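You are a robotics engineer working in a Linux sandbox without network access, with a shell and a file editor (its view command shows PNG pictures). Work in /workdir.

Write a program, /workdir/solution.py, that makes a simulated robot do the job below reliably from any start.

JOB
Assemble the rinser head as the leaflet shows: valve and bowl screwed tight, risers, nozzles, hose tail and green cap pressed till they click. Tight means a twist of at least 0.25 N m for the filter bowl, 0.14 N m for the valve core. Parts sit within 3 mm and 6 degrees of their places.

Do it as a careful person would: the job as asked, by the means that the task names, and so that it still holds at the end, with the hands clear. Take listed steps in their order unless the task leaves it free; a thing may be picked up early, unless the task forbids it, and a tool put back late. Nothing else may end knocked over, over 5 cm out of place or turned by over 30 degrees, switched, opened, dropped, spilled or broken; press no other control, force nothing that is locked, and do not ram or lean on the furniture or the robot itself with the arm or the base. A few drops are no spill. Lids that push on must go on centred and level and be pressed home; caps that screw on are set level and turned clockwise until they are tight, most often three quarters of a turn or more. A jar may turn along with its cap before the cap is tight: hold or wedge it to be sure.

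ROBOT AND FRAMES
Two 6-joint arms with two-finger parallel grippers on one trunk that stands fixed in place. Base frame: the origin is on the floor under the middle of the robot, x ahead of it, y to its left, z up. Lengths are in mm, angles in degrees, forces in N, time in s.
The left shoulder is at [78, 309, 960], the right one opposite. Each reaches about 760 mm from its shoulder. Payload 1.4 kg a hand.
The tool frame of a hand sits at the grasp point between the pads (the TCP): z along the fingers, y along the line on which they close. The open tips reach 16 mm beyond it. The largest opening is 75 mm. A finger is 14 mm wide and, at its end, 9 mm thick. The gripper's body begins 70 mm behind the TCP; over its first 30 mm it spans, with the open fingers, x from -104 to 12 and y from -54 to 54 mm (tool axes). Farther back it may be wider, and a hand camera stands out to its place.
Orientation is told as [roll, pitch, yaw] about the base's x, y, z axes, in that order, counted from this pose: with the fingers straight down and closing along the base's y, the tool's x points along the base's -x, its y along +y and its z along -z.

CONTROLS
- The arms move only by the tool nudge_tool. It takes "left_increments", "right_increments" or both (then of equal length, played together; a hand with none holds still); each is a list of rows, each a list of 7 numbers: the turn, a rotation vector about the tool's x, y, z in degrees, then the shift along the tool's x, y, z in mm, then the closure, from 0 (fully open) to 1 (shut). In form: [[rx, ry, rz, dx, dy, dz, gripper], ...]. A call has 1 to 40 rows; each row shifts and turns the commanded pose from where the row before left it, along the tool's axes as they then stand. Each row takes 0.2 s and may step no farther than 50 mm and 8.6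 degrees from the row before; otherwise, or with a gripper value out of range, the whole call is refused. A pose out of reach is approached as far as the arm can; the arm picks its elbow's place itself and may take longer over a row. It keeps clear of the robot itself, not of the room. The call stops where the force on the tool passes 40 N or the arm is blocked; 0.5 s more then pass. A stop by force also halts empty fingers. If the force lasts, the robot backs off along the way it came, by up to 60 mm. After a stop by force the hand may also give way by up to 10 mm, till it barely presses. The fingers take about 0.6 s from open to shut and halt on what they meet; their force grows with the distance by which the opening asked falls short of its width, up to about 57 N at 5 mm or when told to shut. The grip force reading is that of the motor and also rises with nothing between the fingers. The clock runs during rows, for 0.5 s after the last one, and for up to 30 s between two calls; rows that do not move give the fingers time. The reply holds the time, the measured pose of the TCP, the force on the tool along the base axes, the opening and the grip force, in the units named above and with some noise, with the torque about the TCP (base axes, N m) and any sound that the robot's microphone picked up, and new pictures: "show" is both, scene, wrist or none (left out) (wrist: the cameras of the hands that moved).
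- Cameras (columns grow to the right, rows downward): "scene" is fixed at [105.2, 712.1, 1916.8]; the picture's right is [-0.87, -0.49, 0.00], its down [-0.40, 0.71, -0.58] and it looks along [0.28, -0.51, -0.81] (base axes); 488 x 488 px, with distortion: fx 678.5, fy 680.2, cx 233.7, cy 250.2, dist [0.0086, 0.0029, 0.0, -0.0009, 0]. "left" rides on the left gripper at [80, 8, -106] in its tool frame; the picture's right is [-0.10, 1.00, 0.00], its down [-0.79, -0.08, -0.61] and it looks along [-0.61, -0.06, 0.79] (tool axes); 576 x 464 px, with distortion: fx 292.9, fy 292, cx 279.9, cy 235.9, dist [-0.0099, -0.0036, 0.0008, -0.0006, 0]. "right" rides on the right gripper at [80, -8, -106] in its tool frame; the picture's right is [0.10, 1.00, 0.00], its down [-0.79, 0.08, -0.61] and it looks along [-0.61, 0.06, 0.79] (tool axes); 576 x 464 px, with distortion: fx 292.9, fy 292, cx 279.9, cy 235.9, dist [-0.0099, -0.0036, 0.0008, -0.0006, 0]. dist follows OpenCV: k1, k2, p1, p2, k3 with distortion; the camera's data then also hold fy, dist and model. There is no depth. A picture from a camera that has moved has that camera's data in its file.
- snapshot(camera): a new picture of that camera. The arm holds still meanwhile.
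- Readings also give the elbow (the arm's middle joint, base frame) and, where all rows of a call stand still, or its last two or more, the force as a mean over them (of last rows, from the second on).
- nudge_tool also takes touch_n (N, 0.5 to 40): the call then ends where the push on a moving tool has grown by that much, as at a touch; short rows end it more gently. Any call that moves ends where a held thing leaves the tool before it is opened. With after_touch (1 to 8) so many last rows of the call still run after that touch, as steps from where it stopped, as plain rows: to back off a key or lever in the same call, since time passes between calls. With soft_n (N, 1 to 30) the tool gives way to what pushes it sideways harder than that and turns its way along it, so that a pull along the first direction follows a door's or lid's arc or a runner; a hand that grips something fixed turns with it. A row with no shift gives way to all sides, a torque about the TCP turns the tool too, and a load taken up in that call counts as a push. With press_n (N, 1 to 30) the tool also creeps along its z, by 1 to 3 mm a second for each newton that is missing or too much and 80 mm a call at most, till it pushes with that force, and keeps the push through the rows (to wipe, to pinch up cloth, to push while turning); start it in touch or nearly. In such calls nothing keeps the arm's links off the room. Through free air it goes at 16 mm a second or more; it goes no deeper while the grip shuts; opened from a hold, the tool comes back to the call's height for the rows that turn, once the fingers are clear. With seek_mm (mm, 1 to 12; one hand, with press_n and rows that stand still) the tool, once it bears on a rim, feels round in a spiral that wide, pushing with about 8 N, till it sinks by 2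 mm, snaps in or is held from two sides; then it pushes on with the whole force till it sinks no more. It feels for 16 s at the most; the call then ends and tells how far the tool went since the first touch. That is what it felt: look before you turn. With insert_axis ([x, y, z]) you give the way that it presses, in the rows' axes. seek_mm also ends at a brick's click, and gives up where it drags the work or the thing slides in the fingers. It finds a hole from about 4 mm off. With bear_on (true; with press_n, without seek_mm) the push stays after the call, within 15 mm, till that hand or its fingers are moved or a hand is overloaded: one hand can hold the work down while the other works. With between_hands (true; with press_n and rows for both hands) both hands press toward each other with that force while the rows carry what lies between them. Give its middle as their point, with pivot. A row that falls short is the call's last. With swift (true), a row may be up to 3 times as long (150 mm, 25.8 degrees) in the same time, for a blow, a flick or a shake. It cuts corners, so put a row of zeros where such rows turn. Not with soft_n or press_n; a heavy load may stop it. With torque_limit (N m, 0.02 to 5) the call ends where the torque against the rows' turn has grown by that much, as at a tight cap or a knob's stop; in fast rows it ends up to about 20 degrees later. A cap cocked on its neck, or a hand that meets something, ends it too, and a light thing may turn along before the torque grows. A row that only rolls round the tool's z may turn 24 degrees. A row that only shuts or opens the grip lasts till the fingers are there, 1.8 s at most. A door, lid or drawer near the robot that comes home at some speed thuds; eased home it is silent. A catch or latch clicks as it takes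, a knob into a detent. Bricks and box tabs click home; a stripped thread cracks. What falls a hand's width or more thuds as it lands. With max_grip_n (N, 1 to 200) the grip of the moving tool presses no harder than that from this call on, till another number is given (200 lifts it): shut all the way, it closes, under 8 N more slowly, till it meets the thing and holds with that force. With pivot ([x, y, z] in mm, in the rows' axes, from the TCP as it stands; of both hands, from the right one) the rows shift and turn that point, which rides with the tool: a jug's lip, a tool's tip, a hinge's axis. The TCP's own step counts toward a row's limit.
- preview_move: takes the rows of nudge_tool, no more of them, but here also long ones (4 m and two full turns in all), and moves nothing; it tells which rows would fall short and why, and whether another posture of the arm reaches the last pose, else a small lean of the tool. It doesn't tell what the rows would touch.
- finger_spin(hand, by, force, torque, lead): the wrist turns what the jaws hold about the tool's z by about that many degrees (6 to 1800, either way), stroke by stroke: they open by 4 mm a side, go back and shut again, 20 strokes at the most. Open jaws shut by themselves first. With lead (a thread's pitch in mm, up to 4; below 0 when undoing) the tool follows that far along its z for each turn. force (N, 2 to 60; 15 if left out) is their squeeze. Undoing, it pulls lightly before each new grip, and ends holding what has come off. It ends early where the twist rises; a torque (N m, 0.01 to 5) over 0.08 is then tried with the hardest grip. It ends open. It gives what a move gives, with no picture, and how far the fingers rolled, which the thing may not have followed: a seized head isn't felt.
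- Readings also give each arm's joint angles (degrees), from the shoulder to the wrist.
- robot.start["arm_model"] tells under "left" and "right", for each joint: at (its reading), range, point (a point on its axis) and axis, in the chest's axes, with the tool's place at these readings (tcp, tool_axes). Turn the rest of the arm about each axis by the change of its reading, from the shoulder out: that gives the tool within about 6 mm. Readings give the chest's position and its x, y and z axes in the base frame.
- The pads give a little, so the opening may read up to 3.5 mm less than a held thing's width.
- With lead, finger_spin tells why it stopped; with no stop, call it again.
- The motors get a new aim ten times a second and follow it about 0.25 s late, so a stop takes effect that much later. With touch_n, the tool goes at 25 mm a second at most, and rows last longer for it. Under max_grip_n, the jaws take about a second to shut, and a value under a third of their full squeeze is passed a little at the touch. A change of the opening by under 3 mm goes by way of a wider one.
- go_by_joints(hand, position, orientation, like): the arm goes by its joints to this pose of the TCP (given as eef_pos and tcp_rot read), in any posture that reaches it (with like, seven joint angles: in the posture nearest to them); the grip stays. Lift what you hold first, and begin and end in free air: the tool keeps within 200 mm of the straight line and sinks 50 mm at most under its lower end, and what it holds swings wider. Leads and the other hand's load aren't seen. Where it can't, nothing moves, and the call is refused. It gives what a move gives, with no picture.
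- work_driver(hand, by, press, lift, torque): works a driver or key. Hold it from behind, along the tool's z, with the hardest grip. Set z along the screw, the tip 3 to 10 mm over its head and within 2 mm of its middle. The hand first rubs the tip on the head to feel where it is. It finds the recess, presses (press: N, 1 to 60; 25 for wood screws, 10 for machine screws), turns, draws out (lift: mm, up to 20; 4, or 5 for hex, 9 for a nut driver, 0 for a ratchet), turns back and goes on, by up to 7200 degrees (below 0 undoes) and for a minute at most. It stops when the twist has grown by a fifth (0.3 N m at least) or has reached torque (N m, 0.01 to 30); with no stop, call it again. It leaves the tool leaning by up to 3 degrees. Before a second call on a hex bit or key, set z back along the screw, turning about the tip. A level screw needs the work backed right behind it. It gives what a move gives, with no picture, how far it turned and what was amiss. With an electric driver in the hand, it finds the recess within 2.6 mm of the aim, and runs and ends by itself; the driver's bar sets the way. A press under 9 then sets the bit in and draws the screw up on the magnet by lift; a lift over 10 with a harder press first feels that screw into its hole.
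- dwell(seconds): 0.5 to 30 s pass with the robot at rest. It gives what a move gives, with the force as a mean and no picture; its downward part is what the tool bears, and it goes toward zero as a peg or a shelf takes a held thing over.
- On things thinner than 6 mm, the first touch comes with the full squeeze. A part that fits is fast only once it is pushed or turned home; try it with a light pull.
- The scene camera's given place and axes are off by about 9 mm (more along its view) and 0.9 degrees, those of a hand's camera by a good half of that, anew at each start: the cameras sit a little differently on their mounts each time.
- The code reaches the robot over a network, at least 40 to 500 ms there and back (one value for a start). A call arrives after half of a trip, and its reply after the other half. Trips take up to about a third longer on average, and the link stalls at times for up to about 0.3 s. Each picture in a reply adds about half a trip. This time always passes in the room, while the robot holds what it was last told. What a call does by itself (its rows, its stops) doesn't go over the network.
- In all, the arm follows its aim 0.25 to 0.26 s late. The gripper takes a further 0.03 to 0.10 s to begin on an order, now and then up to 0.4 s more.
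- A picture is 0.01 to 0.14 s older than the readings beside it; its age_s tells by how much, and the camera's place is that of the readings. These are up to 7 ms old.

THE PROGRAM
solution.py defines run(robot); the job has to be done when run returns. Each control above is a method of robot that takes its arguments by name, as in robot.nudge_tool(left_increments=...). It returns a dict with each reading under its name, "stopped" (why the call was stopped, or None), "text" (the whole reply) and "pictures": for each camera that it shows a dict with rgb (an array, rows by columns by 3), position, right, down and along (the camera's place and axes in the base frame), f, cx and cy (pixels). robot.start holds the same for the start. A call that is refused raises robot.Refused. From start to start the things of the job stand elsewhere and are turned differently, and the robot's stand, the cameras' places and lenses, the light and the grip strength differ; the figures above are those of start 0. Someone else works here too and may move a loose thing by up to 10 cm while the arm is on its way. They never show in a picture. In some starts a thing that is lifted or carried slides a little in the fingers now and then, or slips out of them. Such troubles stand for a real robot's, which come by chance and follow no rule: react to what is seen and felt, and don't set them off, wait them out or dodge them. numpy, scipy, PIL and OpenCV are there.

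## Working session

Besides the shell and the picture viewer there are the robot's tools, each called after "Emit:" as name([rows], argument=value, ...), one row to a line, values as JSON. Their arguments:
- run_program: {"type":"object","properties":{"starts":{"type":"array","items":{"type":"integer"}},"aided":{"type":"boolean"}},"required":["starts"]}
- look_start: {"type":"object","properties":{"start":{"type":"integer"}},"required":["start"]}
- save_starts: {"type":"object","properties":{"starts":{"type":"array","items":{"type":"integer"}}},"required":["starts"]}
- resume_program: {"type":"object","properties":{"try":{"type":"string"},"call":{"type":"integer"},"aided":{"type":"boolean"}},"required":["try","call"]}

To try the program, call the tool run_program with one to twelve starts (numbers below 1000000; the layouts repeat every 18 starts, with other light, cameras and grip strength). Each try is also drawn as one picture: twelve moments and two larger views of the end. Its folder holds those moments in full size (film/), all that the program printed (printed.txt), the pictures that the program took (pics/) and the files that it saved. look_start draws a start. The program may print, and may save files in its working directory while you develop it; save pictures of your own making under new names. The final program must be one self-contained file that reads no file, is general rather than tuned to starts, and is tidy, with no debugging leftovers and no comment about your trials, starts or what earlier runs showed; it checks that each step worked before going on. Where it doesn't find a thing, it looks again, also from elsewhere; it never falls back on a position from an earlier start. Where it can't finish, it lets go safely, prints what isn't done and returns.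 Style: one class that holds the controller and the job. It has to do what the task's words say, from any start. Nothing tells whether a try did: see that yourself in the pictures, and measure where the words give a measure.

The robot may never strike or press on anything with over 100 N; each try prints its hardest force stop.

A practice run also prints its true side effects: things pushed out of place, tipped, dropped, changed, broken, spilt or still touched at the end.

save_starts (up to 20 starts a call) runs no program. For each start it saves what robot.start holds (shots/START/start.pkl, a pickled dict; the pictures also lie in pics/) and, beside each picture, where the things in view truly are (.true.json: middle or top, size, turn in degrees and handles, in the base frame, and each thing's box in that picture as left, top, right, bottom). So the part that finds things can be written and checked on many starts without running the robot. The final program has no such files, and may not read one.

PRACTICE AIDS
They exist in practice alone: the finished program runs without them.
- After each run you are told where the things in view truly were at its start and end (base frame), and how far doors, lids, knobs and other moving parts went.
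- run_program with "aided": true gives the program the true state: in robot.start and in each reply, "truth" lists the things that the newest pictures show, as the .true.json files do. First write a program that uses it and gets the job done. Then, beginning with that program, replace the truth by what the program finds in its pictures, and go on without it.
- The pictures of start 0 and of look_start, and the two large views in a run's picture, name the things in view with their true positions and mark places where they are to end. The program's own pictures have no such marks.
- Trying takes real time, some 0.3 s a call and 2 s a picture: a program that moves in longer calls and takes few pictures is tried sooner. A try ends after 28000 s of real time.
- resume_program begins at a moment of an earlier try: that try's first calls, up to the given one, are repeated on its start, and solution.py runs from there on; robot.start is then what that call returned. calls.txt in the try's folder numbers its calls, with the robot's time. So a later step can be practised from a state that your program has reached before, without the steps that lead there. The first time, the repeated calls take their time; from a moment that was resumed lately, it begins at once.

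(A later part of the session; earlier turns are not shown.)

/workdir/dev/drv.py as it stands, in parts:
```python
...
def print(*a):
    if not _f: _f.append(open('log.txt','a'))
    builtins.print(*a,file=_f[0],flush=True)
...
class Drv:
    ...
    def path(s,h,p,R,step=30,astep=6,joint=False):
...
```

View /workdir/v/ends.png

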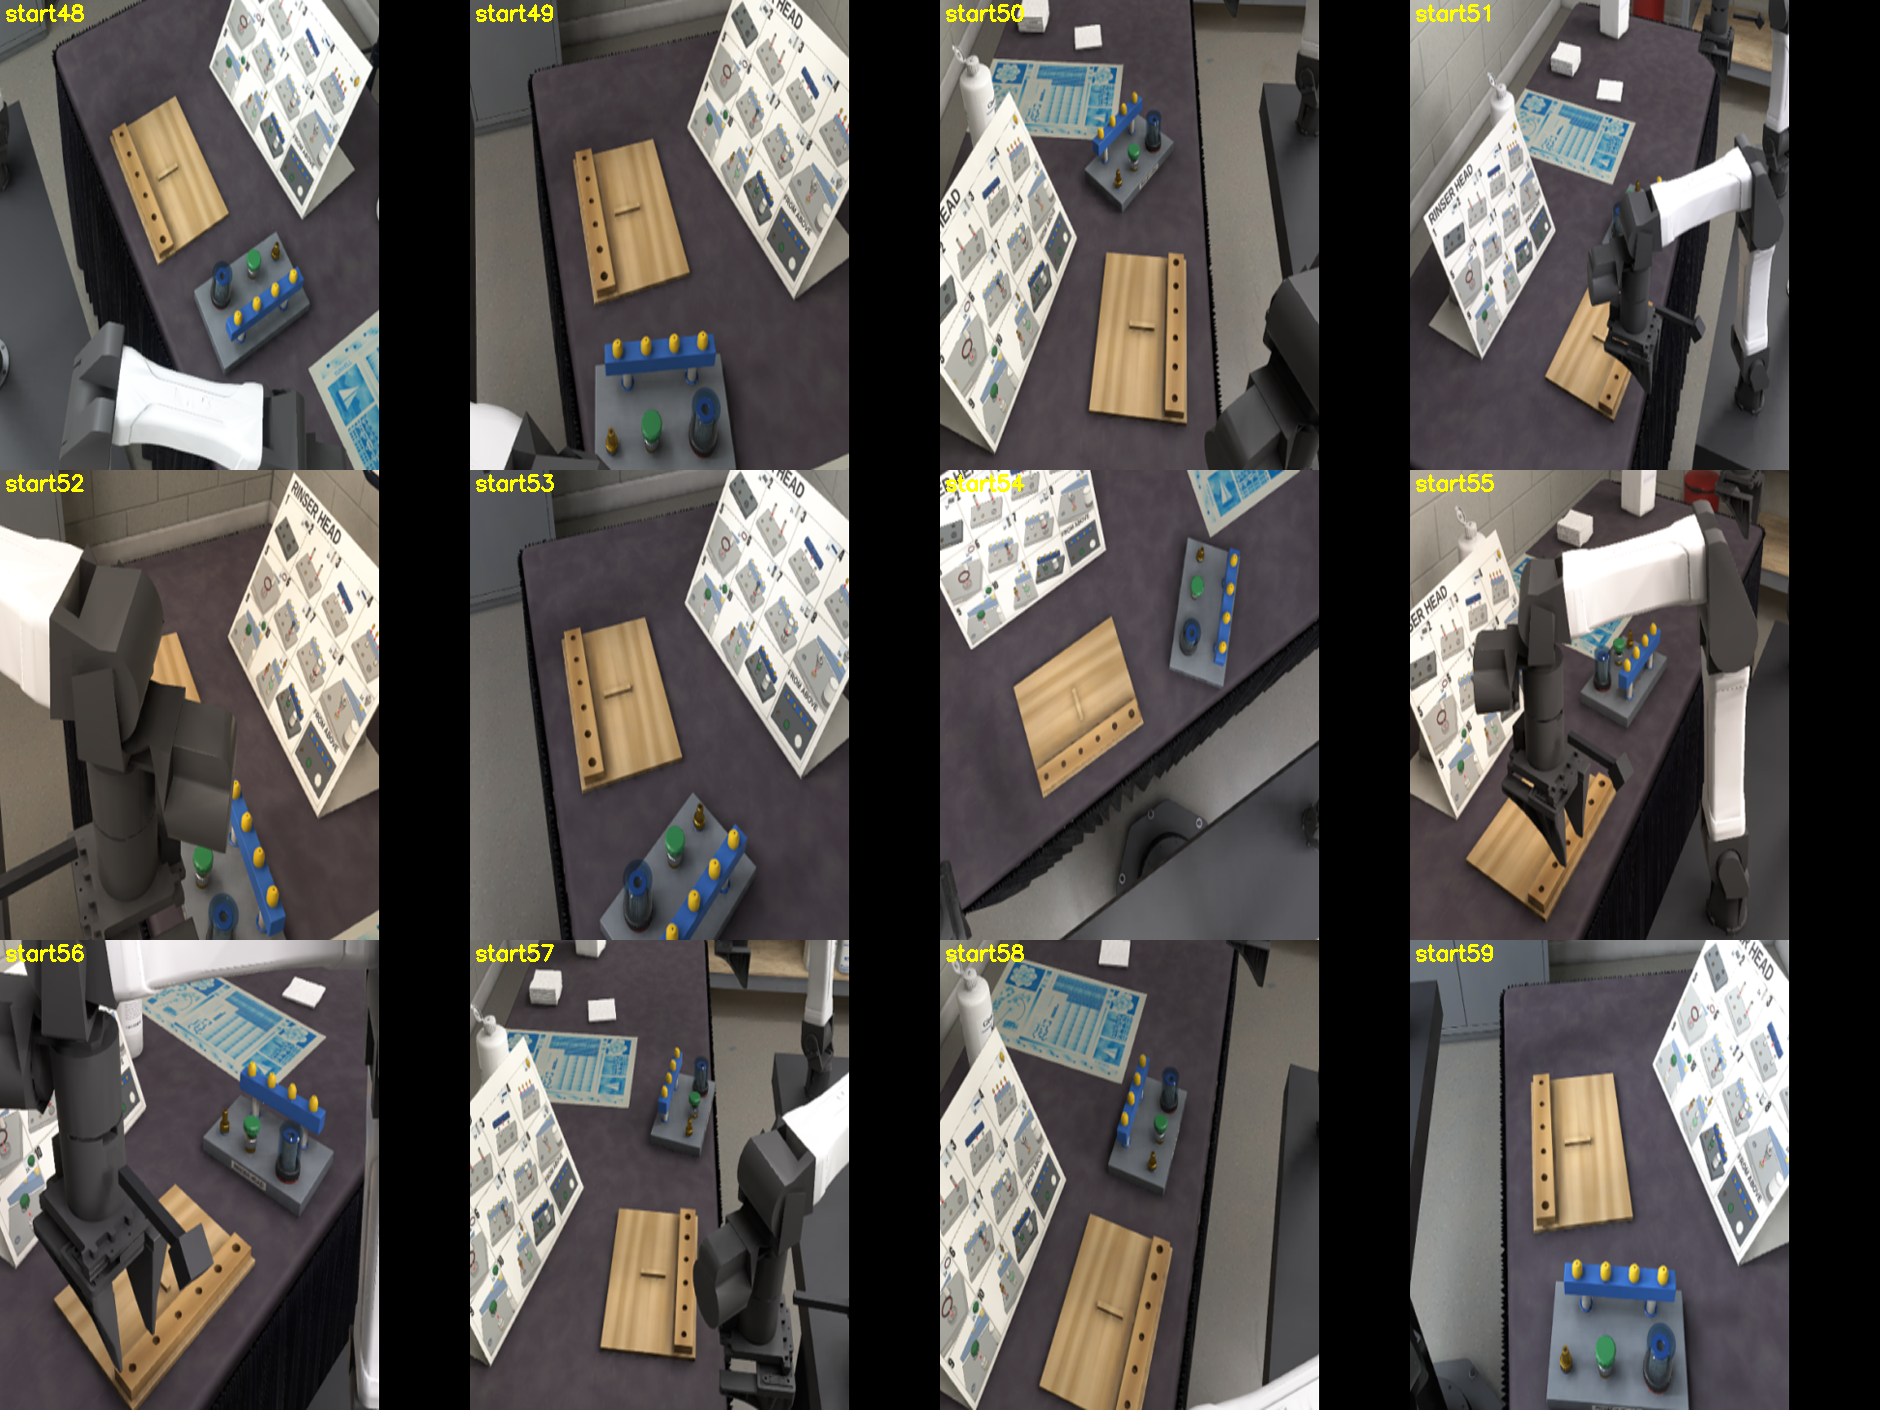

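```bash
cd /workdir; cat src/h_job.py
```

```text
    # ------------------------------------------------------------ keeping track of things

    def take_bearings(self, view, kinds=LANDMARKS):
        """Corrects where a hand is thought to be by the nearest landmark that shows well in its view."""
        doubt = 2 * sum(self.eye_doubt(view)) + np.diag([2, 2, 1, 0.02, 0.02, 0.02])
        known = [self.landmarks[kind] for kind in kinds if kind in self.landmarks]
        tip = self.tool(view.hand)[:3, 3]
        known.sort(key=lambda thing: norm(thing.pose[:3, 3] - tip))
        for reaches, thing in itertools.product(((8,), (18, 11, 7)), known):
            fit = self.sight(SHAPES[thing.kind], view, thing.pose, doubt, (*reaches, 4, 3, 2, 1.5, 1.5), self.parts)
            change = thing.pose @ inv(fit.pose)
            good = fit.matched > 24 and fit.quality > np.interp(fit.matched, (25, 50), (0.62, 0.44))
            if good and norm(apply(change, tip) - tip) < 10:
                self.fix[view.hand], view.eye = change @ self.fix[view.hand], change @ view.eye
                return True
        return False

    def face_manifold(self, view, strictly=False):
        """Takes bearings from the manifold, which has to be found again if it does not show where it was."""
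        if not self.take_bearings(view, ["manifold"]):
            self.landmarks["manifold"].lost = True
            raise self.balked(view.hand, "the manifold is not where it was")
        if strictly:
            self.notice_gaps(view)
            if any(part.lost for part in self.fitted()):
                raise Setback("a fitted part does not show")

    def views_of(self, point, distance):
        """Yields views of a point from ever other sides, with an empty hand where one can get there."""
        relief, taken = self.relief(self.held.values()), []
        options = []
        for hand, swing, lean in itertools.product(HANDS, range(-90, 91, 30), range(-15, 46, 15)):
            pose = tool_pose(point, heading(point - SHOULDER[hand]) + swing, lean) @ shift(z=-distance)
            margin = joint_margin(self.motors_for(hand, pose))
            if margin > 3 and room_on(relief, pose[None], hand_at(FULL_GAP), HAND[:, 3])[0] > 25:
                cost = abs(lean) / 15 + abs(swing) / 90 + 10 / margin + 9 * bool(self.held[hand])
                options.append((cost + norm(self.tool(hand)[:3, 3] - point) / 250, hand, pose))
        for _, hand, pose in sorted(options, key=lambda option: option[0]):
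            if all(angle_between(pose[:3, 0], other[:3, 0]) > 55 for other in taken):
                taken.append(pose)
                self.gap[hand] = self.gap[hand] if self.held[hand] else FULL_GAP
                self.travel(hand, pose)
                view = self.picture(hand)
                self.take_bearings(view)
                yield view

    def look_round(self, kind, spot):
        """A part of a kind, not yet known, that close views show round a spot: in a list, or none."""
        views = []
        for view in itertools.islice(self.views_of(spot, 190), 3):
            views.append(view)
            found = self.search(kind, views, 1, spot, 170) if len(views) > 1 else []
            if found and self.credit(found[0]) > 0:
                return found
        for view in views:
            view.bench = over_bench(view, self.inland, BENCH[1, 0] + 60)
        return self.search(kind, views, 1, spot, 170) or self.search(kind, views, 1, spot, 170, PROPPED[kind])

    def look_for(self, kind):
        """Looks over the bench for one more part of a kind, till it shows plainly; returns whether it is found."""
        found = []
        for y, x in itertools.product((-110, 110, 330, -330), (420, 600)):
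            if not any(self.credit(part) > 0.3 for part in found):
                found += self.look_round(kind, np.array([x, y, TABLE]))
        self.parts += sorted(found, key=self.credit)[-1:]
        return bool(found)

    def look_again(self, part):
        """Forgets where a part was, and looks for it round there."""
        self.parts = [other for other in self.parts if other is not part]
        found = self.look_round(part.kind, np.r_[middle_of(part)[:2], TABLE])
        self.parts += [other for other in found if self.credit(other) > 0]
        self.phantoms += [] if part.felt else [part]

    def find_manifold(self):
        """Finds the manifold again after it has been moved."""
        manifold = self.landmarks["manifold"]
        for view in self.views_of(manifold.pose[:3, 3], 210):
            fits = [fit_shape(SHAPES["manifold"], [view], lambda x, pose=pose: pose @ planar(x[0], x[1], x[2], x[3]),
                              [10, 10, 2, 4], (14, 7, 4, 3, 2, 1.5), self.parts)
                    for pose in [manifold.pose, *search_flat("manifold", view)]]
            best = max(fits, key=lambda fit: fit.matched)
            if best.matched > 100 and best.quality > 0.55:
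                manifold.pose, manifold.lost = shift(z=TABLE - best.pose[2, 3]) @ best.pose, False
                for part in self.fitted():
                    part.pose = manifold.pose @ frame(part.seat)
                return
        raise Missing("the manifold is nowhere to be seen")

    def notice_gaps(self, view):
        """Marks as lost the parts that the view should show and does not."""
        places = np.array([shift(dx, dy) for dx in range(-8, 9, 4) for dy in range(-8, 9, 4)])
        hidden = [COVERS.get(part.kind, ()) for part in self.fitted()]
        for part in self.parts:
            plain = part.seat is None or part.step.manner != "screw" and not any(part.kind in kinds for kinds in hidden)
            if plain and norm(middle_of(part) - view.eye[:3, 3]) < 320:
                net, area = colour_match(part.kind, places @ part.pose, [view], self.things([part]))
                part.lost = part.lost or (area > 150 and net.max() < -0.55 * area)

    def track(self, part, view):
        """Fits a loose part anew to a close view; returns how far it has shifted, or None if it lies otherwise."""
        middle, least = middle_of(part), LEAST_SCORE.get(part.kind, 0.9) - 0.25
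        screens = self.screens_near(middle, SIZE[part.kind], [part])
        resting = abs(self.rested(part.kind, part.pose)[2, 3] - part.pose[2, 3]) < 1.5
        same = self.refined(part.kind, part.pose, [view], screens, 0 if resting else 1)
        other = self.identify(part.kind, [view], np.r_[middle[:2], self.floor_under(middle)], [part])
        best = other if other and other.score > max(same.score + 0.25, least) else same
        if best.score < least:
            part.lost = True
            return None
        change, part.pose = best.pose @ inv(part.pose), best.pose
        return change if best is same and norm(apply(change, middle) - middle) < 8 else None

    def see_in_hand(self, view):
        """Measures how the held part sits between the fingers, where it may have slid or swivelled."""
        part, tool = self.held[view.hand], view.eye @ inv(self.mount(view.hand))
        views = [whole(view)]

        def fitted(guess, doubt):
            fit = fit_shape(SHAPES[part.kind], views, lambda x: tool @ twist(x) @ guess, doubt, (3, 3, 2, 1.5, 1.5))
            moved = untwist(inv(tool) @ fit.pose @ inv(part.gripped))
            fit.worth = rated(part.kind, fit, views).score - 0.025 * norm(moved[:3]) - 0.016 * norm(moved[3:])
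            fit.worth += 0.5 * jet_shown(fit.pose, views) if part.kind == "nozzle" else 0
            return fit

        steps = np.array([(dx, 0, dz) for dx in np.arange(-12, 12.1, 1.2) for dz in np.arange(-14, 14.1, 1.4)])
        swivels, slides = np.arange(-42, 43, 6), np.array([frame(step) for step in steps])
        guesses = np.array([slides @ turn(Y * swivel) @ part.gripped for swivel in swivels])
        match = match_map(part.kind, tool @ guesses, views) - 0.01 * norm(steps, axis=1)
        same, steady = fitted(part.gripped, [1.5, 0.6, 1, 1, 1, 1]), len(swivels) // 2
        fits = [fitted(guesses[row, match[row].argmax()], [2, 0.6, 2, 1, 1 if row == steady else 3, 1])
                for row in {steady, *np.argsort(0.003 * np.abs(swivels) - match.max(1))[:3]}]
        best = max([same, *fits], key=lambda fit: fit.worth + 0.05 * (fit is same))
        part.pose, part.in_hand = best.pose, inv(tool) @ best.pose
        if best.worth > same.worth + 0.25:
            part.gripped = part.in_hand
        return best

    def see_seat(self, view, step):
        """The frame of the manifold as what carries the step's seat has it, which may stand a little askew."""
        hosts = [part for part in self.fitted() if abs(part.seat[2] + HEIGHT[part.kind] - step.mouth) < 3]
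        shape = [Record(**{**vars(solid), "middle": solid.middle + part.seat})
                 for part in hosts for solid in SHAPES[part.kind]]
        manifold = self.landmarks["manifold"].pose
        if not shape:
            return manifold
        fit = fit_shape(shape, [view], lambda x: manifold @ frame(step.place) @ planar(*x) @ frame(-step.place),
                        [1.5, 1.5, 0.5, 0.7], (5, 3, 2, 1.5), [p for p in self.things(hosts) if p.kind != "board"])
        return fit.pose if fit.matched > 25 and fit.quality > 0.4 else manifold

    def see_fitted(self, part, view):
        """The height over its seat at which a fitted part shows, or None if it does not show there."""
        manifold, views = self.landmarks["manifold"].pose, [whole(view)]
        screens = self.screens_near(middle_of(part), 30, [part])
        poses = np.array([manifold @ frame(part.seat + Z * rise) for rise in np.arange(-8, 12.1, 0.5)])
        pose = poses[match_map(part.kind, [poses], views, screens).argmax()]
        fit = fit_shape(SHAPES[part.kind], views, lambda x: pose @ frame(x), [0.5, 0.5, 3], (3, 2, 1.5), screens)
        shown = rated(part.kind, fit, views, screens).score > LEAST_SCORE.get(part.kind, 0.9) - 0.35
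        return (inv(manifold) @ fit.pose)[2, 3] - part.seat[2] if shown else None

    def inspect(self, part):
        """The height over its seat at which a fitted part shows from one of several sides, or None."""
        rises = (self.see_fitted(part, view) for view in itertools.islice(self.views_of(middle_of(part), 110), 3))
        return next((rise for rise in rises if rise is not None), None)

    # ------------------------------------------------------------ picking up and putting down

    def way_back(self, tool):
        """The way back from a tool pose along which the camera keeps the part in sight, per mm of height."""
        return tool[:3, 2] / tool[2, 2] if tool[2, 0] > 0.1 and tool[2, 2] < -0.5 else Z

    def opening(self, part, tool, width):
        """The widest useful opening of the fingers round a part that keeps them clear of other things."""
        relief = self.relief([part])
        gaps = np.minimum(width + 2 * np.array([10, 8, 6, LEAST_SPARE]), FULL_GAP)
        rooms = np.array([room_on(relief, tool[None], hand_at(gap + 3), HAND[:, 3])[0] for gap in gaps])
        return gaps[np.argmax(rooms >= min(rooms.max(), 4) - 0.5)]

    def grip(self, hand, part, width):
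        """Shuts the fingers on a part and makes sure that they have it."""
        opening = self.gap[hand]
        self.set_gap(hand, 0, max_grip_n=SQUEEZE.get(part.kind, 200))
        gap = self.reading[hand + "_finger_gap"]
        part.felt |= gap > 3
        if not min(width, 2 * RADIUS[part.kind]) - 6.5 < gap < width + 3.5:
            self.set_gap(hand, opening)
            part.lost = True
            raise self.balked(hand, f"the fingers missed the {part.kind}")
        self.held[hand], part.width = part, width
        part.in_hand = inv(self.tool(hand)) @ part.pose

    def lookout(self, hand, part, tool):
        """A pose over a grasp from which the camera sees the part steeply, and past whatever stands round it."""
        middle, relief, ways = middle_of(part), self.relief(), []
        points, screens = apply(part.pose, SKIN[part.kind].points[::4]), self.screens_near(middle, 80, [part])
        for ease, swing, rise in itertools.product((0, 12, 24, 36, 48), (0, -35, 35), (55, 80)):
            turned = frame(middle) @ turn(Z * swing) @ turn(tool[:3, 1] * ease) @ frame(-middle) @ tool
            pose = frame(self.way_back(turned) * rise) @ turned
            eye = pose @ self.mount(hand)
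            if not ways or (joint_margin(self.motors_for(hand, pose)) > 1
                            and room_on(relief, pose[None], hand_at(self.gap[hand]), HAND[:, 3])[0] > 12):
                slant = max(angle_between(eye[:3, 3] - middle, Z) - 48, 0)
                hidden = screened(screens, points, Record(eye=eye)).mean()
                ways.append((12 * hidden + (slant / 10) ** 2 + ease / 20 + abs(swing) / 18 + rise / 25, pose))
        return min(ways, key=lambda way: way[0])[1]

    def pick(self, move):
        """Looks at a part from just above, and lifts it if it still lies as the move has it."""
        hand, part, way = move.hand, move.part, self.way_back(move.pick)
        self.gap[hand], self.goal[hand] = min(move.grasp.width + 30, FULL_GAP), move.pick
        lookout = self.lookout(hand, part, move.pick)
        self.travel(hand, lookout)
        view = self.picture(hand)
        sure = self.take_bearings(view)
        change = self.track(part, view)
        if sure:
            self.notice_gaps(view)
        if part.lost:
            raise self.balked(hand, f"the {part.kind} does not show where it was")
        if change is None or any(other.lost for other in self.parts):
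            return False
        goal = change @ move.pick
        if norm(lookout[:3, :3] - move.pick[:3, :3]) > 0.1:
            self.go(hand, frame(way * 45) @ goal)
        self.gap[hand] = self.opening(part, goal, move.grasp.width)
        self.approach(hand, goal, way, (30, 22, 12, 5))
        leeway = np.array(GRASP_LEEWAY.get(part.kind, (2.2, 2.5, 3.5)))
        self.arrive(hand, shift(z=-BITE.get(part.kind, 0)) @ goal, leeway)
        self.grip(hand, part, move.grasp.width)
        part.in_hand = part.gripped = centred(inv(self.tool(hand)) @ goal @ inv(move.grasp.pose), move.grasp)
        self.follow(hand, self.sweep(hand, [self.posture[hand], self.raised(hand, goal, 35)], 12))
        self.see_in_hand(self.picture(hand))
        return True

    def best_hold(self, hand, poses, fitting=False):
        """Which of these poses the held part can best be brought to as it sits in the fingers, or None."""
        part = self.held[hand]
        grasp = Record(pose=inv(part.in_hand), width=part.width, fits=True)
        cost = self.hold_costs(hand, [grasp], poses, self.relief([part]), fitting, leeway=2.5)[0][0]
        return poses[cost.argmin()] if np.isfinite(cost.min()) else None

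    def put(self, hand, place=None):
        """Sets the held part down: at the place if it still can be, else wherever there is room."""
        part = self.held[hand]

        def choices():
            if place is not None:
                yield spins_of(part.kind, place)
< truncated lines 249-404 >
...   clicked = step.manner == "click" and self.clicks >= len(self.clicking())
        part.lost = self.see_fitted(part, view) is None and not clicked

    def clicking(self):
        """The fitted parts that have to click, the newest first."""
        parts = [part for part in self.fitted() if part.step.manner == "click"]
        return sorted(parts, key=lambda part: [step is part.step for step in LEAFLET].index(True), reverse=True)

    def poke(self, top, most, gap=0.0, brace=0.0):
        """Presses with the fingertips on a point of what is built, each time from another side if there is one."""
        top, relief, ways = apply(self.landmarks["manifold"].pose, top), self.relief(), []
        for hand, swing, lean in itertools.product(HANDS, range(-105, 106, 15), range(-20, 46, 5)):
            tip = np.array([np.clip(-lean / 3, -4, 4), 0, 14.5])
            tool = tool_pose(top, heading(top - SHOULDER[hand]) + swing, lean) @ frame(-tip)
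            margin = joint_margin(self.motors_for(hand, np.array([tool, shift(z=40) @ tool]))).min()
            if margin > 1:
                room = room_on(relief, (shift(z=4) @ tool)[None], hand_at(gap)[8:], HAND[8:, 3])[0]
                cost = (lean / 12) ** 2 + abs(swing) / 60 + 12 / margin + max(5 - room, 0) ** 2
                ways.append((cost + self.bad_record(hand, tool), hand, tool, tip))
        if not ways:
            return
        _, hand, tool, tip = min(ways, key=lambda way: way[0])
        self.gap[hand], self.goal[hand] = 40.0, tool
        self.travel(hand, shift(z=45) @ tool)
        self.face_manifold(self.picture(hand), True)
        self.gap[hand] = gap
        self.approach(hand, tool, Z, (28, 20, 13, 9), tip)
        self.lower(hand, tip, 20)
        if abs(apply(self.tool(hand), tip)[2] - top[2] - 2) < 7:
            self.press(hand, tip, top, brace, most, len(self.clicking()))
        self.spoilt[hand].append(tool)
        self.push(hand, tip, (3, 0), 1)
        self.follow(hand, self.sweep(hand, [self.posture[hand], self.raised(hand, tool, 45)], 12))

    def pokes(self):
        """Yields ways to press the parts that click, beginning with those that were fitted last.

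        A hard push tends to lever the risers out of their clicks; a light one on the bar's middle brings them back.
        """
        parts, pops = self.clicking(), None
        fresh = [part for part in parts if not part.secured]
        bars = [part.seat + Z * HEIGHT["bar"] for part in self.fitted() if part.kind == "bar"]
        for most, group in ((19, fresh), (26, fresh), (19, parts), (29, parts)):
            for part in group:
                if bars and part.kind == "riser":
                    yield bars[0] + X * np.copysign(50, part.seat[0]), most
                else:
                    yield part.seat + Z * HEIGHT[part.kind], most, POKE_GAP.get(part.kind, 0.0), part.step.brace
                if bars and pops != self.pops:
                    pops = self.pops
                    yield bars[0], 14

    def secure(self):
        """Presses the parts that click, one after another, till all their clicks have taken."""
        parts = self.clicking()
        for way in self.pokes():
            if self.clicks + self.excused >= len(parts):
                break
            self.poke(*way)
        self.excused = max(len(parts) - self.clicks, 0)
        for part in parts:
            part.secured = True

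    def flatten(self, seal, view):
        """Presses the seal down where it hangs on the rim of the neck; returns the last view of it."""
        sides = [turn(Z * side) for side in range(0, 360, 30)]
        lies = [np.eye(4), *(side @ shift(-1.5, 0, 6.7) @ turn(-Y * 17) for side in sides)]
        places = np.array([shift(dx, dy) for dx in (-1.5, 0, 1.5) for dy in (-1.5, 0, 1.5)])
        for _ in range(3):
            flat, *hanging = match_map("seal", [places @ seal.pose @ lie for lie in lies], [whole(view)],
                                       self.screens_near(middle_of(seal), 30, [seal])).max(1)
            if max(hanging) < max(flat + 0.06, 0.7):
                break
            self.poke(seal.seat + apply(sides[np.argmax(hanging)], np.array([19.5, 0, 14])), 8)
            view = next(self.views_of(middle_of(seal), 80), view)
        return view

    # ------------------------------------------------------------ screwing

    def stroke_for(self, part):
        """The hand and its tool poses for the longest easy clockwise stroke on a fitted part."""
        relief, ways, aloft = self.relief([part]), [], HAND[:, 2] < -5
        grasps = [grasp for grasp in GRASPS[part.kind]
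                  if grasp.fits and grasp.pose[2, 2] < -0.6 and apply(grasp.pose, 16 * Z)[2] > 16.5]
        poses = np.array([part.pose @ turn(-Z * spin) for spin in range(0, 360, STROKE_STEP)])
        for hand in HANDS:
            costs, tools = self.hold_costs(hand, grasps, poses, relief)
            for grasp, cost, row in zip(grasps, costs, tools):
                free, points = np.isfinite(cost), hand_at(min(grasp.width + 20, FULL_GAP))[aloft]
                if free.any():
                    room = room_on(relief, shift(z=-THREAD_DEPTH) @ row[free], points, HAND[aloft, 3])
                    cost[free] += (np.maximum(10 - room, 0) / 2.5) ** 2
                order = np.roll(np.arange(len(cost)), -cost.argmax())
                for easy, run in itertools.groupby(order, lambda k, cost=cost: cost[k] < 12):
                    run = list(run)
                    if easy and len(run) > 5:
                        ways.append((cost[run].mean() + grasp.cost + 300 / len(run), hand, grasp, row[run]))
        if not ways:
            raise Setback(f"no grasp can turn the {part.kind}")
        return min(ways, key=lambda way: way[0])[1:]

    def twist_on(self, hand, part):
        """The twist with which the held part resists a clockwise turn."""
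        lever = (self.tool(hand)[:3, 3] - part.pose[:3, 3]) / 1000
        return (self.reading[hand + "_wrist_torque"] + np.cross(lever, self.reading[hand + "_ft_force"]))[2]

    def stroke(self, hand, tools, strains):
        """Turns the held part through the tool poses, ever more warily; returns whether it is tight.

        It is when the twist is well over what is needed, or stays over it while the fingers slip. A push from above
        keeps the manifold from turning along.
        """
        part, path = self.held[hand], self.motors_for(hand, tools)
        foot, needed = part.in_hand[:3, 3], part.step.twist_needed
        loads = np.array([self.load(hand, foot, -SCREW_PUSH * Z, q) for q in path])
        self.follow(hand, path[[0, 0]], np.outer((0.5, 1), loads[0]))
        at, tight = 0, False
        while at < len(path) - 1 and not tight:
            degrees = STROKE_STEP if strains else 12 if part.turned > 0.75 * part.step.turn else 32
            ahead = slice(at + 1, min(at + 1 + degrees // STROKE_STEP, len(path)))
            if self.follow(hand, path[ahead], loads[ahead]):
                raise self.balked(hand, f"the {hand} hand met something")
            part.turned, at = part.turned + STROKE_STEP * (ahead.stop - ahead.start), ahead.stop - 1
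            strain = self.twist_on(hand, part)
            if strain > 0.17:
                strains.append(strain)
            elif at > 4:
                strains.clear()
            tight = strain > 1.4 * needed + 0.18 or sum(past > needed + 0.1 for past in strains) > 7
        return tight

    def tighten(self, part):
        """Screws a part down stroke by stroke till it is tight."""
        hand, grasp, tools = self.stroke_for(part)
        way, strains, manifold = self.way_back(tools[0]), [], self.landmarks["manifold"]
        self.gap[hand] = opening = self.opening(part, tools[0], grasp.width)
        self.goal[hand] = tools[0]
        self.travel(hand, frame(way * 55) @ tools[0])
        self.face_manifold(self.picture(hand))
        self.approach(hand, tools[0], way, (30, 20, 10, 4))
        start = part.seat[2]
        while part.turned < 1.8 * part.step.turn:
            lowered = shift(z=part.seat[2] - start) @ tools
            self.arrive(hand, lowered[0], np.array([2.5, 2.5, 2.5]))
            self.grip(hand, part, grasp.width)
            tight = self.stroke(hand, lowered, strains)
            part.seat = part.step.place - Z * THREAD_DEPTH * min(part.turned / part.step.turn, 1)
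            part.pose = manifold.pose @ frame(part.seat)
            self.push(hand, part.in_hand[:3, 3], (SCREW_PUSH / 2, 0), 2)
            if tight:
                self.release(hand)
                again, part.stuck_at = part.turned < part.stuck_at + 60, part.turned
                if part.turned < (0.5 if again else 0.85) * part.step.turn:
                    raise self.balked(hand, f"the {part.kind} jams before it is home")
                part.tight = True
                self.tell(f"the {part.kind} is tight at {max(strains):.2f} N m, after {part.turned:.0f} degrees")
                self.face_manifold(self.picture(hand), True)
                return
            self.held[hand] = None
            self.set_gap(hand, opening)
            self.follow(hand, self.motors_for(hand, lowered[::3][::-1]))
            self.restate_aim(hand)
        self.draw_back(hand)
        part.step, part.seat = None, None
        raise Setback(f"the {part.kind} does not take its thread")

    # ------------------------------------------------------------ the job

    def look_over(self):
        """Looks at what is built from two sides, and marks as lost what does not show in its place."""
        manifold = self.landmarks["manifold"]
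        self.shaken, manifold.lost = False, True
        for view in itertools.islice(self.views_of(apply(manifold.pose, Z * 60), 150), 2):
            if self.take_bearings(view, ["manifold"]):
                manifold.lost = False
                self.notice_gaps(view)

    def tidy_up(self):
        """Empties the hands, and finds again whatever is not where it was thought to be."""
        for hand in HANDS:
            part = self.held[hand]
            if part and part.seat is not None:
                self.release(hand)
            elif part:
                self.put(hand)
        if self.shaken and self.fitted() and not self.landmarks["manifold"].lost:
            self.look_over()
        if self.landmarks["manifold"].lost:
            self.find_manifold()
        for part in [part for part in self.parts if part.lost]:
            if part.seat is not None and self.inspect(part) is not None:
                part.lost = False
            else:
                self.look_again(part)

    def part_for(self, step):
        return next((part for part in self.fitted() if part.step is step), None)

    def steps_left(self):
        return [step for step in LEAFLET
                if not self.part_for(step) or step.manner == "screw" and not self.part_for(step).tight]

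    def advance(self, step):
        """Does the next thing that a step of the leaflet needs."""
        if self.part_for(step):
            self.tighten(self.part_for(step))
        elif any(part.kind == step.kind for part in self.loose()):
            move = self.next_move(step)
            if self.pick(move):
                if move.final:
                    self.fit(move.hand, step)
                else:
                    self.put(move.hand, move.place)
        else:
            part = self.take_as_fitted(Record(kind=step.kind, lost=False, felt=True), step)
            if self.inspect(part) is not None:
                self.parts.append(part)
            elif not self.look_for(step.kind):
                raise Missing(f"a {step.kind} is nowhere to be seen")

    def go_on(self):
        """Does the next thing that the job needs; returns whether there was any.

        Pressing an outer nozzle lifts the far riser out of its click, and the inner ones press it back.
        """
        self.tidy_up()
        steps = self.steps_left()
        if not steps or steps[0].kind != "nozzle" and not self.part_for(steps[0]):
            self.secure()
        if steps:
            self.checked = False
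            self.advance(steps[0])
        elif not self.checked:
            self.shaken = self.checked = True
        else:
            return False
        return True

    def tell(self, news):
        print(f"{self.reading['time_s']:.0f} s: {news}.")

    def assemble(self):
        """Works through the leaflet, trying anew after each setback, till it is done or no more headway is made."""
        least_left, troubles = len(LEAFLET), []
        while self.reading["time_s"] < TIME_LIMIT:
            try:
                troubles.append(Setback("it takes too many moves"))
                if not self.go_on():
                    return
            except (Setback, ValueError) as error:  # the latter is what a fit to a senseless picture ends in
                troubles[-1] = error if isinstance(error, Setback) else Setback(f"a reckoning failed ({error})")
                self.tell(troubles[-1])
            if len(self.steps_left()) < least_left:
                least_left, troubles = len(self.steps_left()), []
            if len(troubles) > PATIENCE or sum(isinstance(trouble, Missing) for trouble in troubles) > 2:
                raise troubles[-1]
        raise Setback("the time is up")

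    def take_stock(self):
        """Looks over the bench and finds the manifold and the parts."""
        views = self.survey()
        if "manifold" not in self.landmarks:
            raise Missing("the manifold is nowhere to be seen")
        for kind, count in PARTS.items():
            self.parts += self.search(kind, views, count)
        for kind, count in PARTS.items():
            lacking = count - sum(part.kind == kind for part in self.parts)
            self.parts += self.search(kind, views, lacking, lenience=0.25) if lacking else []
        self.sightings.clear()

    def finish(self):
        """Lets go of whatever is held, and takes both hands clear."""
        for hand in HANDS:
            try:
                if self.held[hand]:
                    (self.put if self.held[hand].seat is None else self.release)(hand)
                self.travel(hand, PARK[hand])
            except Setback as setback:
                print(f"The {hand} hand is not clear: {setback}.")

    def work(self):
        """Does the job, and tells how far it got."""
        try:
            self.take_stock()
            self.assemble()
        except Setback as setback:
            self.tell(f"stopping, since {setback}")
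        self.finish()
        if self.steps_left():
            print(f"Not done: {', '.join(step.kind for step in self.steps_left())}.")
        elif self.clicks < len(self.clicking()):
            print(f"Only {self.clicks} of {len(self.clicking())} parts were heard to click.")
        else:
            print(f"The rinser head is assembled, and all {self.clicks} clicks hold.")


def run(robot):
    RinserAssembly(robot).work()
```

```bash
cd /workdir; cat dev/pv.py; ls runs/034_start53/pics | head -5; ls runs/034_start53/pics | wc -l; cat runs/034_start53/pics/$(ls runs/034_start53/pics | grep json | sed -n 20p) | head -c 900; grep -il crack runs/03*/log.txt | head
```

```text
import cv2,numpy as np,sys,glob
fs=[]
for a in sys.argv[1:]:
    if ':' in a:
        r,ns=a.split(':'); r=r.replace('_','_start')
        for n in ns.split(','): fs+=sorted(glob.glob(f'/workdir/runs/{r}/my/{int(n):04d}_*.jpg'))[:1]
    else: fs.append(a)
ims=[cv2.resize(cv2.imread(f),(576,464),interpolation=cv2.INTER_AREA) for f in fs]
k=min(3,len(ims)); ims+=[np.zeros_like(ims[0])]*(-len(ims)%k)
cv2.imwrite('/workdir/v/a.png',np.vstack([np.hstack(ims[i:i+k]) for i in range(0,len(ims),k)]))
000_left.json
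000_left.png
000_right.json
000_right.png
000_scene.json
260
{"position": [476.4, -157.6, 902.9], "right": [0.0467, 0.998, -0.043], "down": [0.4297, 0.0189, 0.9027], "along": [0.9018, -0.0606, -0.4281], "f": 292.9, "cx": 279.9, "cy": 235.9, "fy": 292.0, "dist": [-0.0099, -0.0036, 0.0008, -0.0006, 0], "model": "radial", "age_s": 0.09}
```

```bash
cd /workdir; sed -n 245,410p src/h_job.py
```

```text
        def choices():
            if place is not None:
                yield spins_of(part.kind, place)
            relief = self.relief([part])
            for stance in (np.eye(4), turn(Y * 90))[:1 if part.kind in ("bar", "seal") else 2]:
                yield from (spins_of(part.kind, pose) for pose in self.free_places(part.kind, stance, relief))
            for drop, pose in itertools.product((0, 8, 20), self.free_places(part.kind, part.pose, relief)):
                yield shift(z=drop) @ turns_of(part.kind, pose)

        place = next((pose for pose in (self.best_hold(hand, poses) for poses in choices()) if pose is not None), None)
        if place is None:
            raise Setback(f"there is no place to put the {part.kind} down")
        self.travel(hand, shift(z=30) @ place @ inv(part.in_hand))
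        view = self.picture(hand)
        self.see_in_hand(view)
        self.take_bearings(view)
        goal = place @ inv(part.in_hand)
        self.approach(hand, goal, Z, (20, 12, 5))
        self.lower(hand, part.in_hand[:3, 3], 14)
        self.push(hand, part.in_hand[:3, 3], (1, 0), 1)
        part.pose = frame((self.tool(hand) @ part.in_hand - place)[:3, 3] * [1, 1, 0]) @ place
        self.release(hand)

    def release(self, hand):
        """Opens the fingers and draws them back from the part."""
        part, self.held[hand] = self.held[hand], None
        self.set_gap(hand, self.opening(part, self.tool(hand), part.width))
        self.draw_back(hand)

    def draw_back(self, hand):
        tool = self.tool(hand)
        stations = [self.raised(hand, frame(self.way_back(tool) * rise) @ tool, 0) for rise in (0, 20, 55)]
        self.follow(hand, self.sweep(hand, stations, 12))

    # ------------------------------------------------------------ fitting

    def line_up(self, hand, step):
        """Brings the held part just over its seat; returns the tool's pose with the part's foot at the mouth."""
        part, manifold = self.held[hand], self.landmarks["manifold"].pose
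        pose = self.best_hold(hand, self.seat_poses(step, manifold), True)
        if pose is None:
            raise Setback(f"the {part.kind} sits awry in the fingers")
        mouth = shift(*step.place[:2], step.mouth) @ frame(axes=(inv(manifold) @ pose)[:3, :3])
        above = max(heights_on(self.relief([part]), pose[:3, 3])[0] - TABLE - step.mouth, 0)
        self.goal[hand] = manifold @ mouth @ inv(part.in_hand)
        self.travel(hand, shift(z=above + 24) @ self.goal[hand])
        for last in (False, True):
            view = self.picture(hand)
            self.see_in_hand(view)
            self.face_manifold(view)
            part.pose = self.tool(hand) @ part.in_hand
            goal = self.see_seat(view, step) @ mouth @ inv(part.in_hand)
            if not last:
                self.approach(hand, goal, Z, (above + 15, above + 9, 9)[:2 + (above > 3)])
        return goal

    def dip(self, hand, goal, heights):
        """Lifts the held part and lowers it from one height over a pose to another, always in the same way.

        The joints all come from the same side each time, so friction holds them back by the same amount.
        """
        foot = self.held[hand].in_hand[:3, 3]
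        level = self.steered(hand, goal, foot, 0 * Z)
        steering = self.steering(hand, foot, level)
        top, bottom = (level + height * steering[:, 2] for height in heights)
        aside = np.eye(6)[4] * np.copysign(1.0, steering[4, 2])
        rise = heights[0] - (apply(self.pose_at(hand, self.posture[hand]), foot) - apply(goal, foot))[2]
        lifted, high = self.posture[hand] + max(rise, 0) * steering[:, 2], top + 6 * steering[:, 2]
        self.follow(hand, [lifted, high + aside, high + aside, (high + top + aside) / 2,
                           *np.linspace(top, bottom, int(np.ptp(heights) / 1.5) + 2)])

    def try_seat(self, hand, step, goal, enough):
        """Lowers the held part at a pose, after rehearsing that in the air; returns whether it has sunk in enough."""
        foot, clicks = self.held[hand].in_hand[:3, 3], max(self.clicks, len(self.clicking()))
        mouth, depth = apply(goal, foot), step.mouth - step.place[2] - step.slack

        def sunk():
            return mouth[2] - apply(self.tool(hand), foot)[2]

        def clicked():
            return step.manner == "click" and self.clicks > clicks

        for height, share in ((8, 0.9), (6, 0.6), (6, 0.4), (6, 0.35)):
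            self.dip(hand, goal, (height + 4, height))
            miss = self.learn(hand, foot, mouth + Z * height, share)
            if norm(miss * [1, 1, 0.3]) < 1.1 and height < 8:
                break
        self.dip(hand, goal, (6, 0))
        self.lower(hand, foot, depth + (0 if step.slack else 7))
        if clicked() or sunk() > max(enough + 1, 7 * (step.kind in STIFF_FITS)):
            return True
        self.press(hand, foot, mouth - Z * depth, step.brace, 17 if step.kind in STIFF_FITS else 8, clicks + 1)
        if clicked() or sunk() > enough:
            return True
        self.push(hand, foot, (3, 0), 1)
        self.follow(hand, [self.posture[hand] + rise * self.steering(hand, foot, self.posture[hand])[:, 2]
                           for rise in np.arange(3, max(sunk(), 0) + 13, 3)])
        return False

    def enter(self, hand, step):
        """Lowers the held part into its seat; where it lands on the rim, it is lifted and tried a little aside.

        The bowl sinks by little, but the cartridge guides it and the turning finds its thread: less is asked of it.
        """
        depth, clicks = step.mouth - step.place[2] - step.slack, None
        for count, spot in enumerate(likely_misses(self.tool(hand)[:3, 0])):
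            if count % 2 == 0 or clicks != self.clicks:
                goal, clicks = self.line_up(hand, step), self.clicks
            enough = 2.4 - 1.2 * count if step.kind == "bowl" else max(0.62 * depth, 6 * (step.kind in STIFF_FITS))
            if self.try_seat(hand, step, frame(spot) @ goal, enough):
                return frame(spot) @ goal
        self.held[hand].lost = True
        raise self.balked(hand, f"the {step.kind} does not find its way in")

    def press(self, hand, point, end, brace, most, clicks):
        """Pushes a point of the tool down ever harder toward where it should end, till so many clicks have taken.

        It ends pushing lightly, since a pull undoes them, and early once the point is past its end: a push from there
        on only levers things apart.
        """
        force, snaps = 3, self.clicks + self.pops

        def slant():
            aside = brace * self.landmarks["manifold"].pose[:3, 0]
            aside = aside + 0.5 * (end - apply(self.tool(hand), point)) * [1, 1, 0] / (force + 3)
            return aside * min(1, 0.45 / max(norm(aside), 0.01))

        while force < most - 1:
            stop, force = self.push(hand, point, (force, force + 2.5), 2, slant()), force + 2.5
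            past, snapped = end[2] - apply(self.tool(hand), point)[2], self.clicks + self.pops > snaps
            if past > 9 and not (snapped and self.held[hand]):
                self.push(hand, point, (0, 0), 1)
                raise self.balked(hand, "nothing bears the push")
            if stop or self.clicks >= clicks or past > (2.5 if snapped else 5.5):
                break
        self.push(hand, point, (min(force, 12), 4), 2, slant())

    def take_as_fitted(self, part, step):
        part.step, part.seat, part.secured = step, step.place.copy(), False
        part.turned, part.tight, part.stuck_at = 0.0, False, -np.inf
        part.pose = self.landmarks["manifold"].pose @ frame(part.seat)
        return part

    def fit(self, hand, step):
        """Takes the held part to its seat, clicks it home if it is that sort, and looks whether it sits there."""
        part, foot = self.held[hand], self.held[hand].in_hand[:3, 3]
        end = apply(self.enter(hand, step), foot) - Z * (step.mouth - step.place[2])
        self.take_as_fitted(part, step)
        if step.kind == "bar" or self.clicks < len(self.clicking()) and step.kind not in STIFF_FITS:
            self.press(hand, foot, end, step.brace, 15, len(self.clicking()))
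        elif step.kind not in STIFF_FITS:
            self.push(hand, foot, (4, 3), 1)
        self.release(hand)
        view = self.picture(hand)
        if self.take_bearings(view, ["manifold"]):
            self.notice_gaps(view)
        if step.kind == "seal":
            view = self.flatten(part, view)
        clicked = step.manner == "click" and self.clicks >= len(self.clicking())
        part.lost = self.see_fitted(part, view) is None and not clicked

    def clicking(self):
        """The fitted parts that have to click, the newest first."""
        parts = [part for part in self.fitted() if part.step.manner == "click"]
        return sorted(parts, key=lambda part: [step is part.step for step in LEAFLET].index(True), reverse=True)
```

```bash
cd /workdir; ls runs/034_start53/pics | grep png | tr '\n' ' '; echo; grep -n snapshot runs/034_start53/calls.txt | head -5; awk '{print $4}' runs/034_start53/calls.txt | sort | uniq -c
```

```text
000_left.png 000_right.png 000_scene.png 008_left.png 012_left.png 016_left.png 020_left.png 024_left.png 027_left.png 031_left.png 038_right.png 042_right.png 046_right.png 049_right.png 053_right.png 057_right.png 061_right.png 065_right.png 077_right.png 080_right.png 084_right.png 101_right.png 1046_right.png 1049_right.png 1057_right.png 1062_right.png 1065_right.png 107_left.png 1081_right.png 1084_right.png 1100_right.png 1101_right.png 1104_right.png 1107_right.png 1118_right.png 1121_right.png 1125_right.png 116_left.png 120_left.png 135_right.png 145_right.png 148_right.png 151_right.png 167_right.png 173_left.png 181_left.png 185_left.png 200_right.png 209_right.png 212_right.png 215_right.png 231_right.png 235_right.png 243_right.png 246_right.png 250_right.png 264_right.png 267_right.png 278_right.png 281_right.png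 284_right.png 298_right.png 304_left.png 313_left.png 316_left.png 331_right.png 340_right.png 343_right.png 346_right.png 361_right.png 366_left.png 376_left.png 379_left.png 394_right.png 402_right.png 405_right.png 408_right.png 423_right.png 428_left.png 439_left.png 442_left.png 455_right.png 464_right.png 467_right.png 478_right.png 488_right.png 491_right.png 495_right.png 505_right.png 511_left.png 520_left.png 523_left.png 539_right.png 549_right.png 552_right.png 555_right.png 573_right.png 578_left.png 587_left.png 590_left.png 607_right.png 615_right.png 618_right.png 622_right.png 636_right.png 639_right.png 739_right.png 744_left.png 753_left.png 757_left.png 770_right.png 782_right.png 785_right.png 791_left.png 799_left.png 802_left.png 816_right.png 817_right.png 828_right.png 833_right.png 836_right.png 839_right.png 848_right.png 851_right.png 862_right.png 870_right.png 874_right.png 877_right.png 887_right.png 890_right.png 
    109 go_by_joints
    955 nudge_tool
```

```bash
cd /workdir; cat > dev/at.py <<'EOF'
"""usage: at.py RUN_start t0 t1  -- sheet of the program's own pictures between two robot times (approximate)"""
import sys, glob, os, cv2, numpy as np
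run, t0, t1 = sys.argv[1].replace('_', '_start'), float(sys.argv[2]), float(sys.argv[3])
calls = [l.split() for l in open(f'/workdir/runs/{run}/calls.txt')]
times = np.array([float(c[1]) for c in calls])
fs = sorted(glob.glob(f'/workdir/runs/{run}/pics/*.png'), key=lambda f: int(os.path.basename(f).split('_')[0]))
ns = np.array([int(os.path.basename(f).split('_')[0]) for f in fs])
scale = (len(times) - 3) / ns.max()
ts = times[np.clip((ns * scale).astype(int), 0, len(times) - 1)]
pick = [(f, t) for f, t in zip(fs, ts) if t0 <= t <= t1][:12]
ims = []
for f, t in pick:
    im = cv2.resize(cv2.imread(f), (480, 387), interpolation=cv2.INTER_AREA)
    cv2.putText(im, "%s ~%ds" % (os.path.basename(f)[:-4], t), (5, 18), 0, .6, (0, 255, 255), 2); ims.append(im)
k = min(4, len(ims)); ims += [np.zeros_like(ims[0])] * (-len(ims) % k)
cv2.imwrite('/workdir/v/a.png', np.vstack([np.hstack(ims[i:i + k]) for i in range(0, len(ims), k)]))
print([os.path.basename(f) for f, _ in pick])
EOF
python3 dev/at.py 034_53 1240 1480
```

```text
['739_right.png', '744_left.png', '753_left.png', '757_left.png', '770_right.png', '782_right.png', '785_right.png', '791_left.png', '799_left.png', '802_left.png', '816_right.png', '817_right.png']
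```

View /workdir/v/a.png

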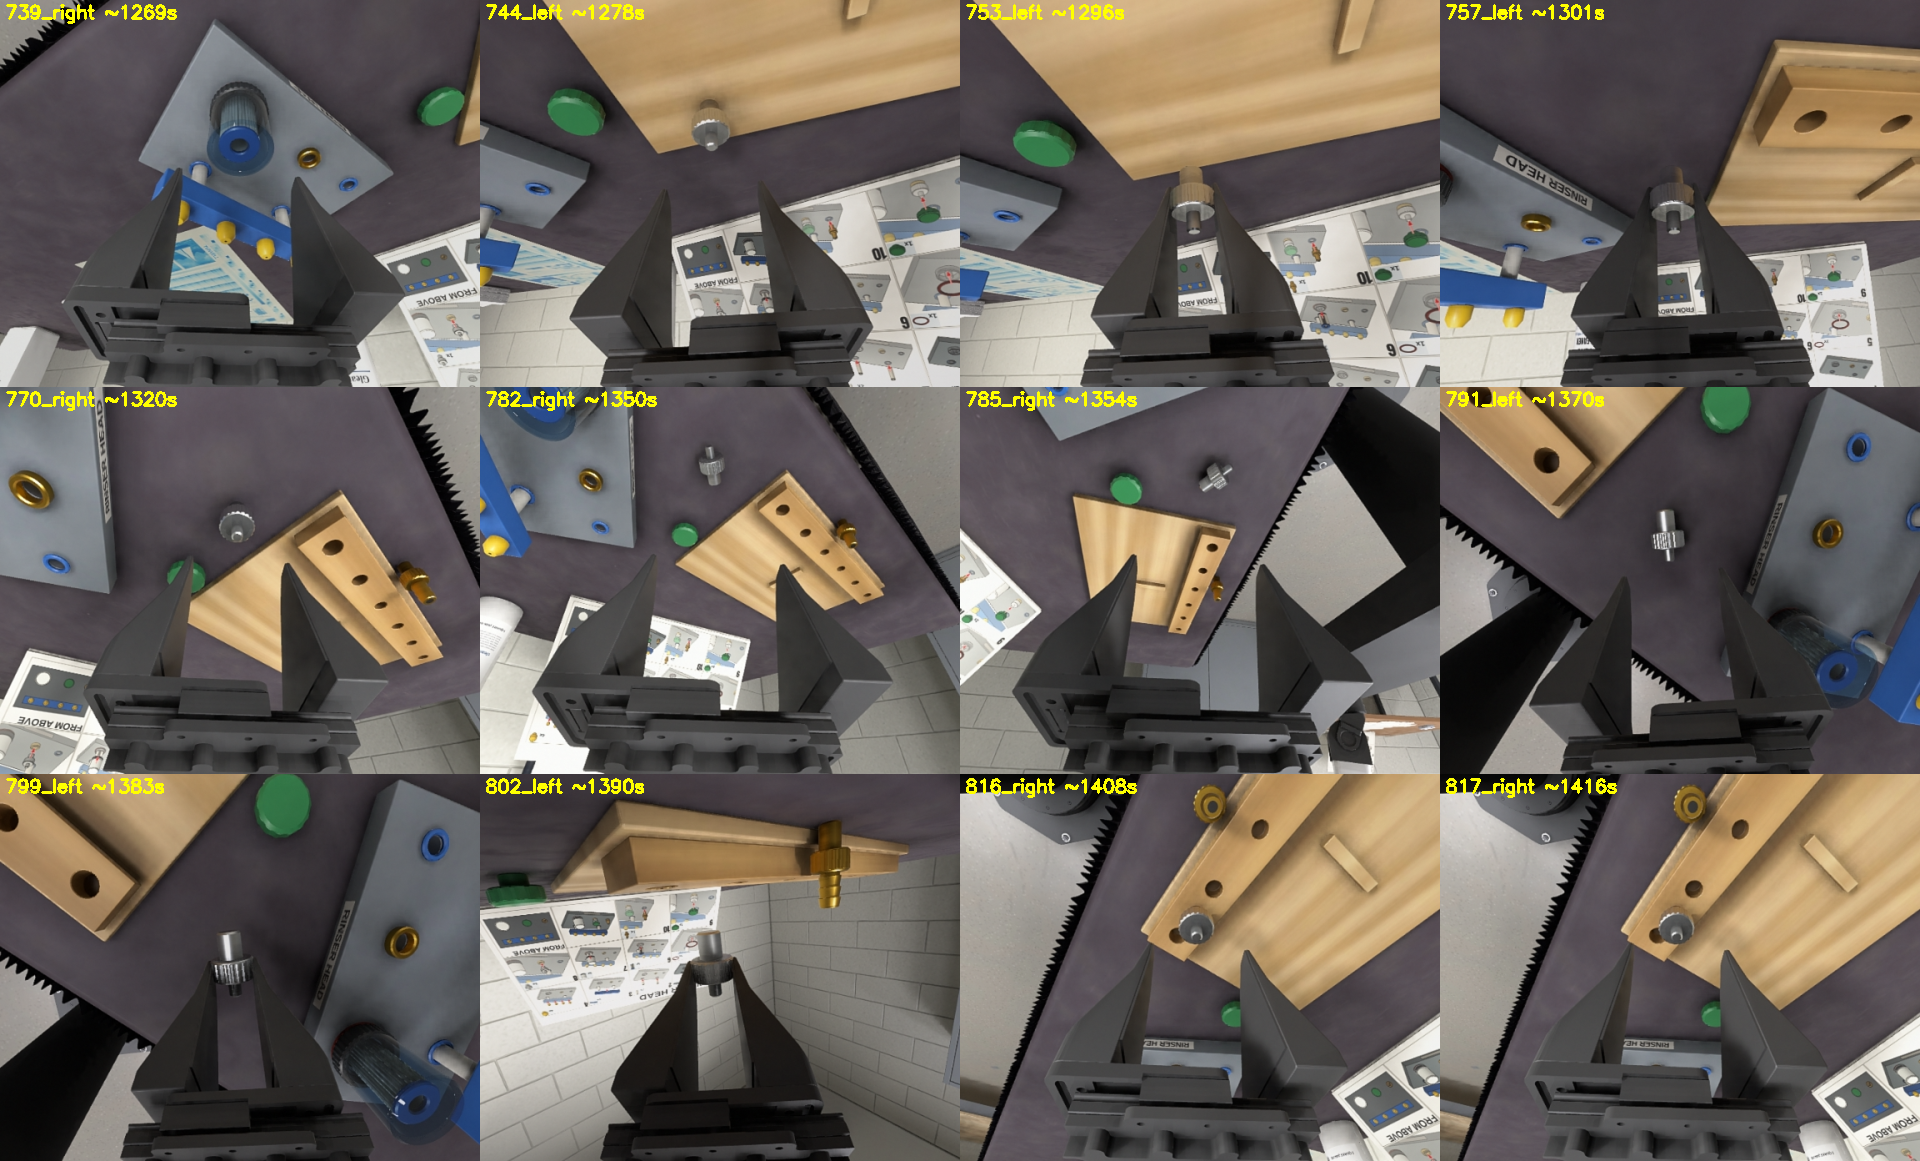

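```bash
cd /workdir; python3 dev/at.py 034_53 1410 1560; cp v/a.png v/b.png; python3 dev/at.py 034_59 1250 1500
```

```text
['817_right.png', '828_right.png', '833_right.png', '836_right.png', '839_right.png', '848_right.png', '851_right.png', '862_right.png', '870_right.png', '874_right.png', '877_right.png', '887_right.png']
['644_right.png', '652_right.png', '656_right.png', '659_right.png', '660_right.png', '675_right.png', '676_right.png', '681_left.png', '693_left.png', '696_left.png', '710_right.png', '718_right.png']
```

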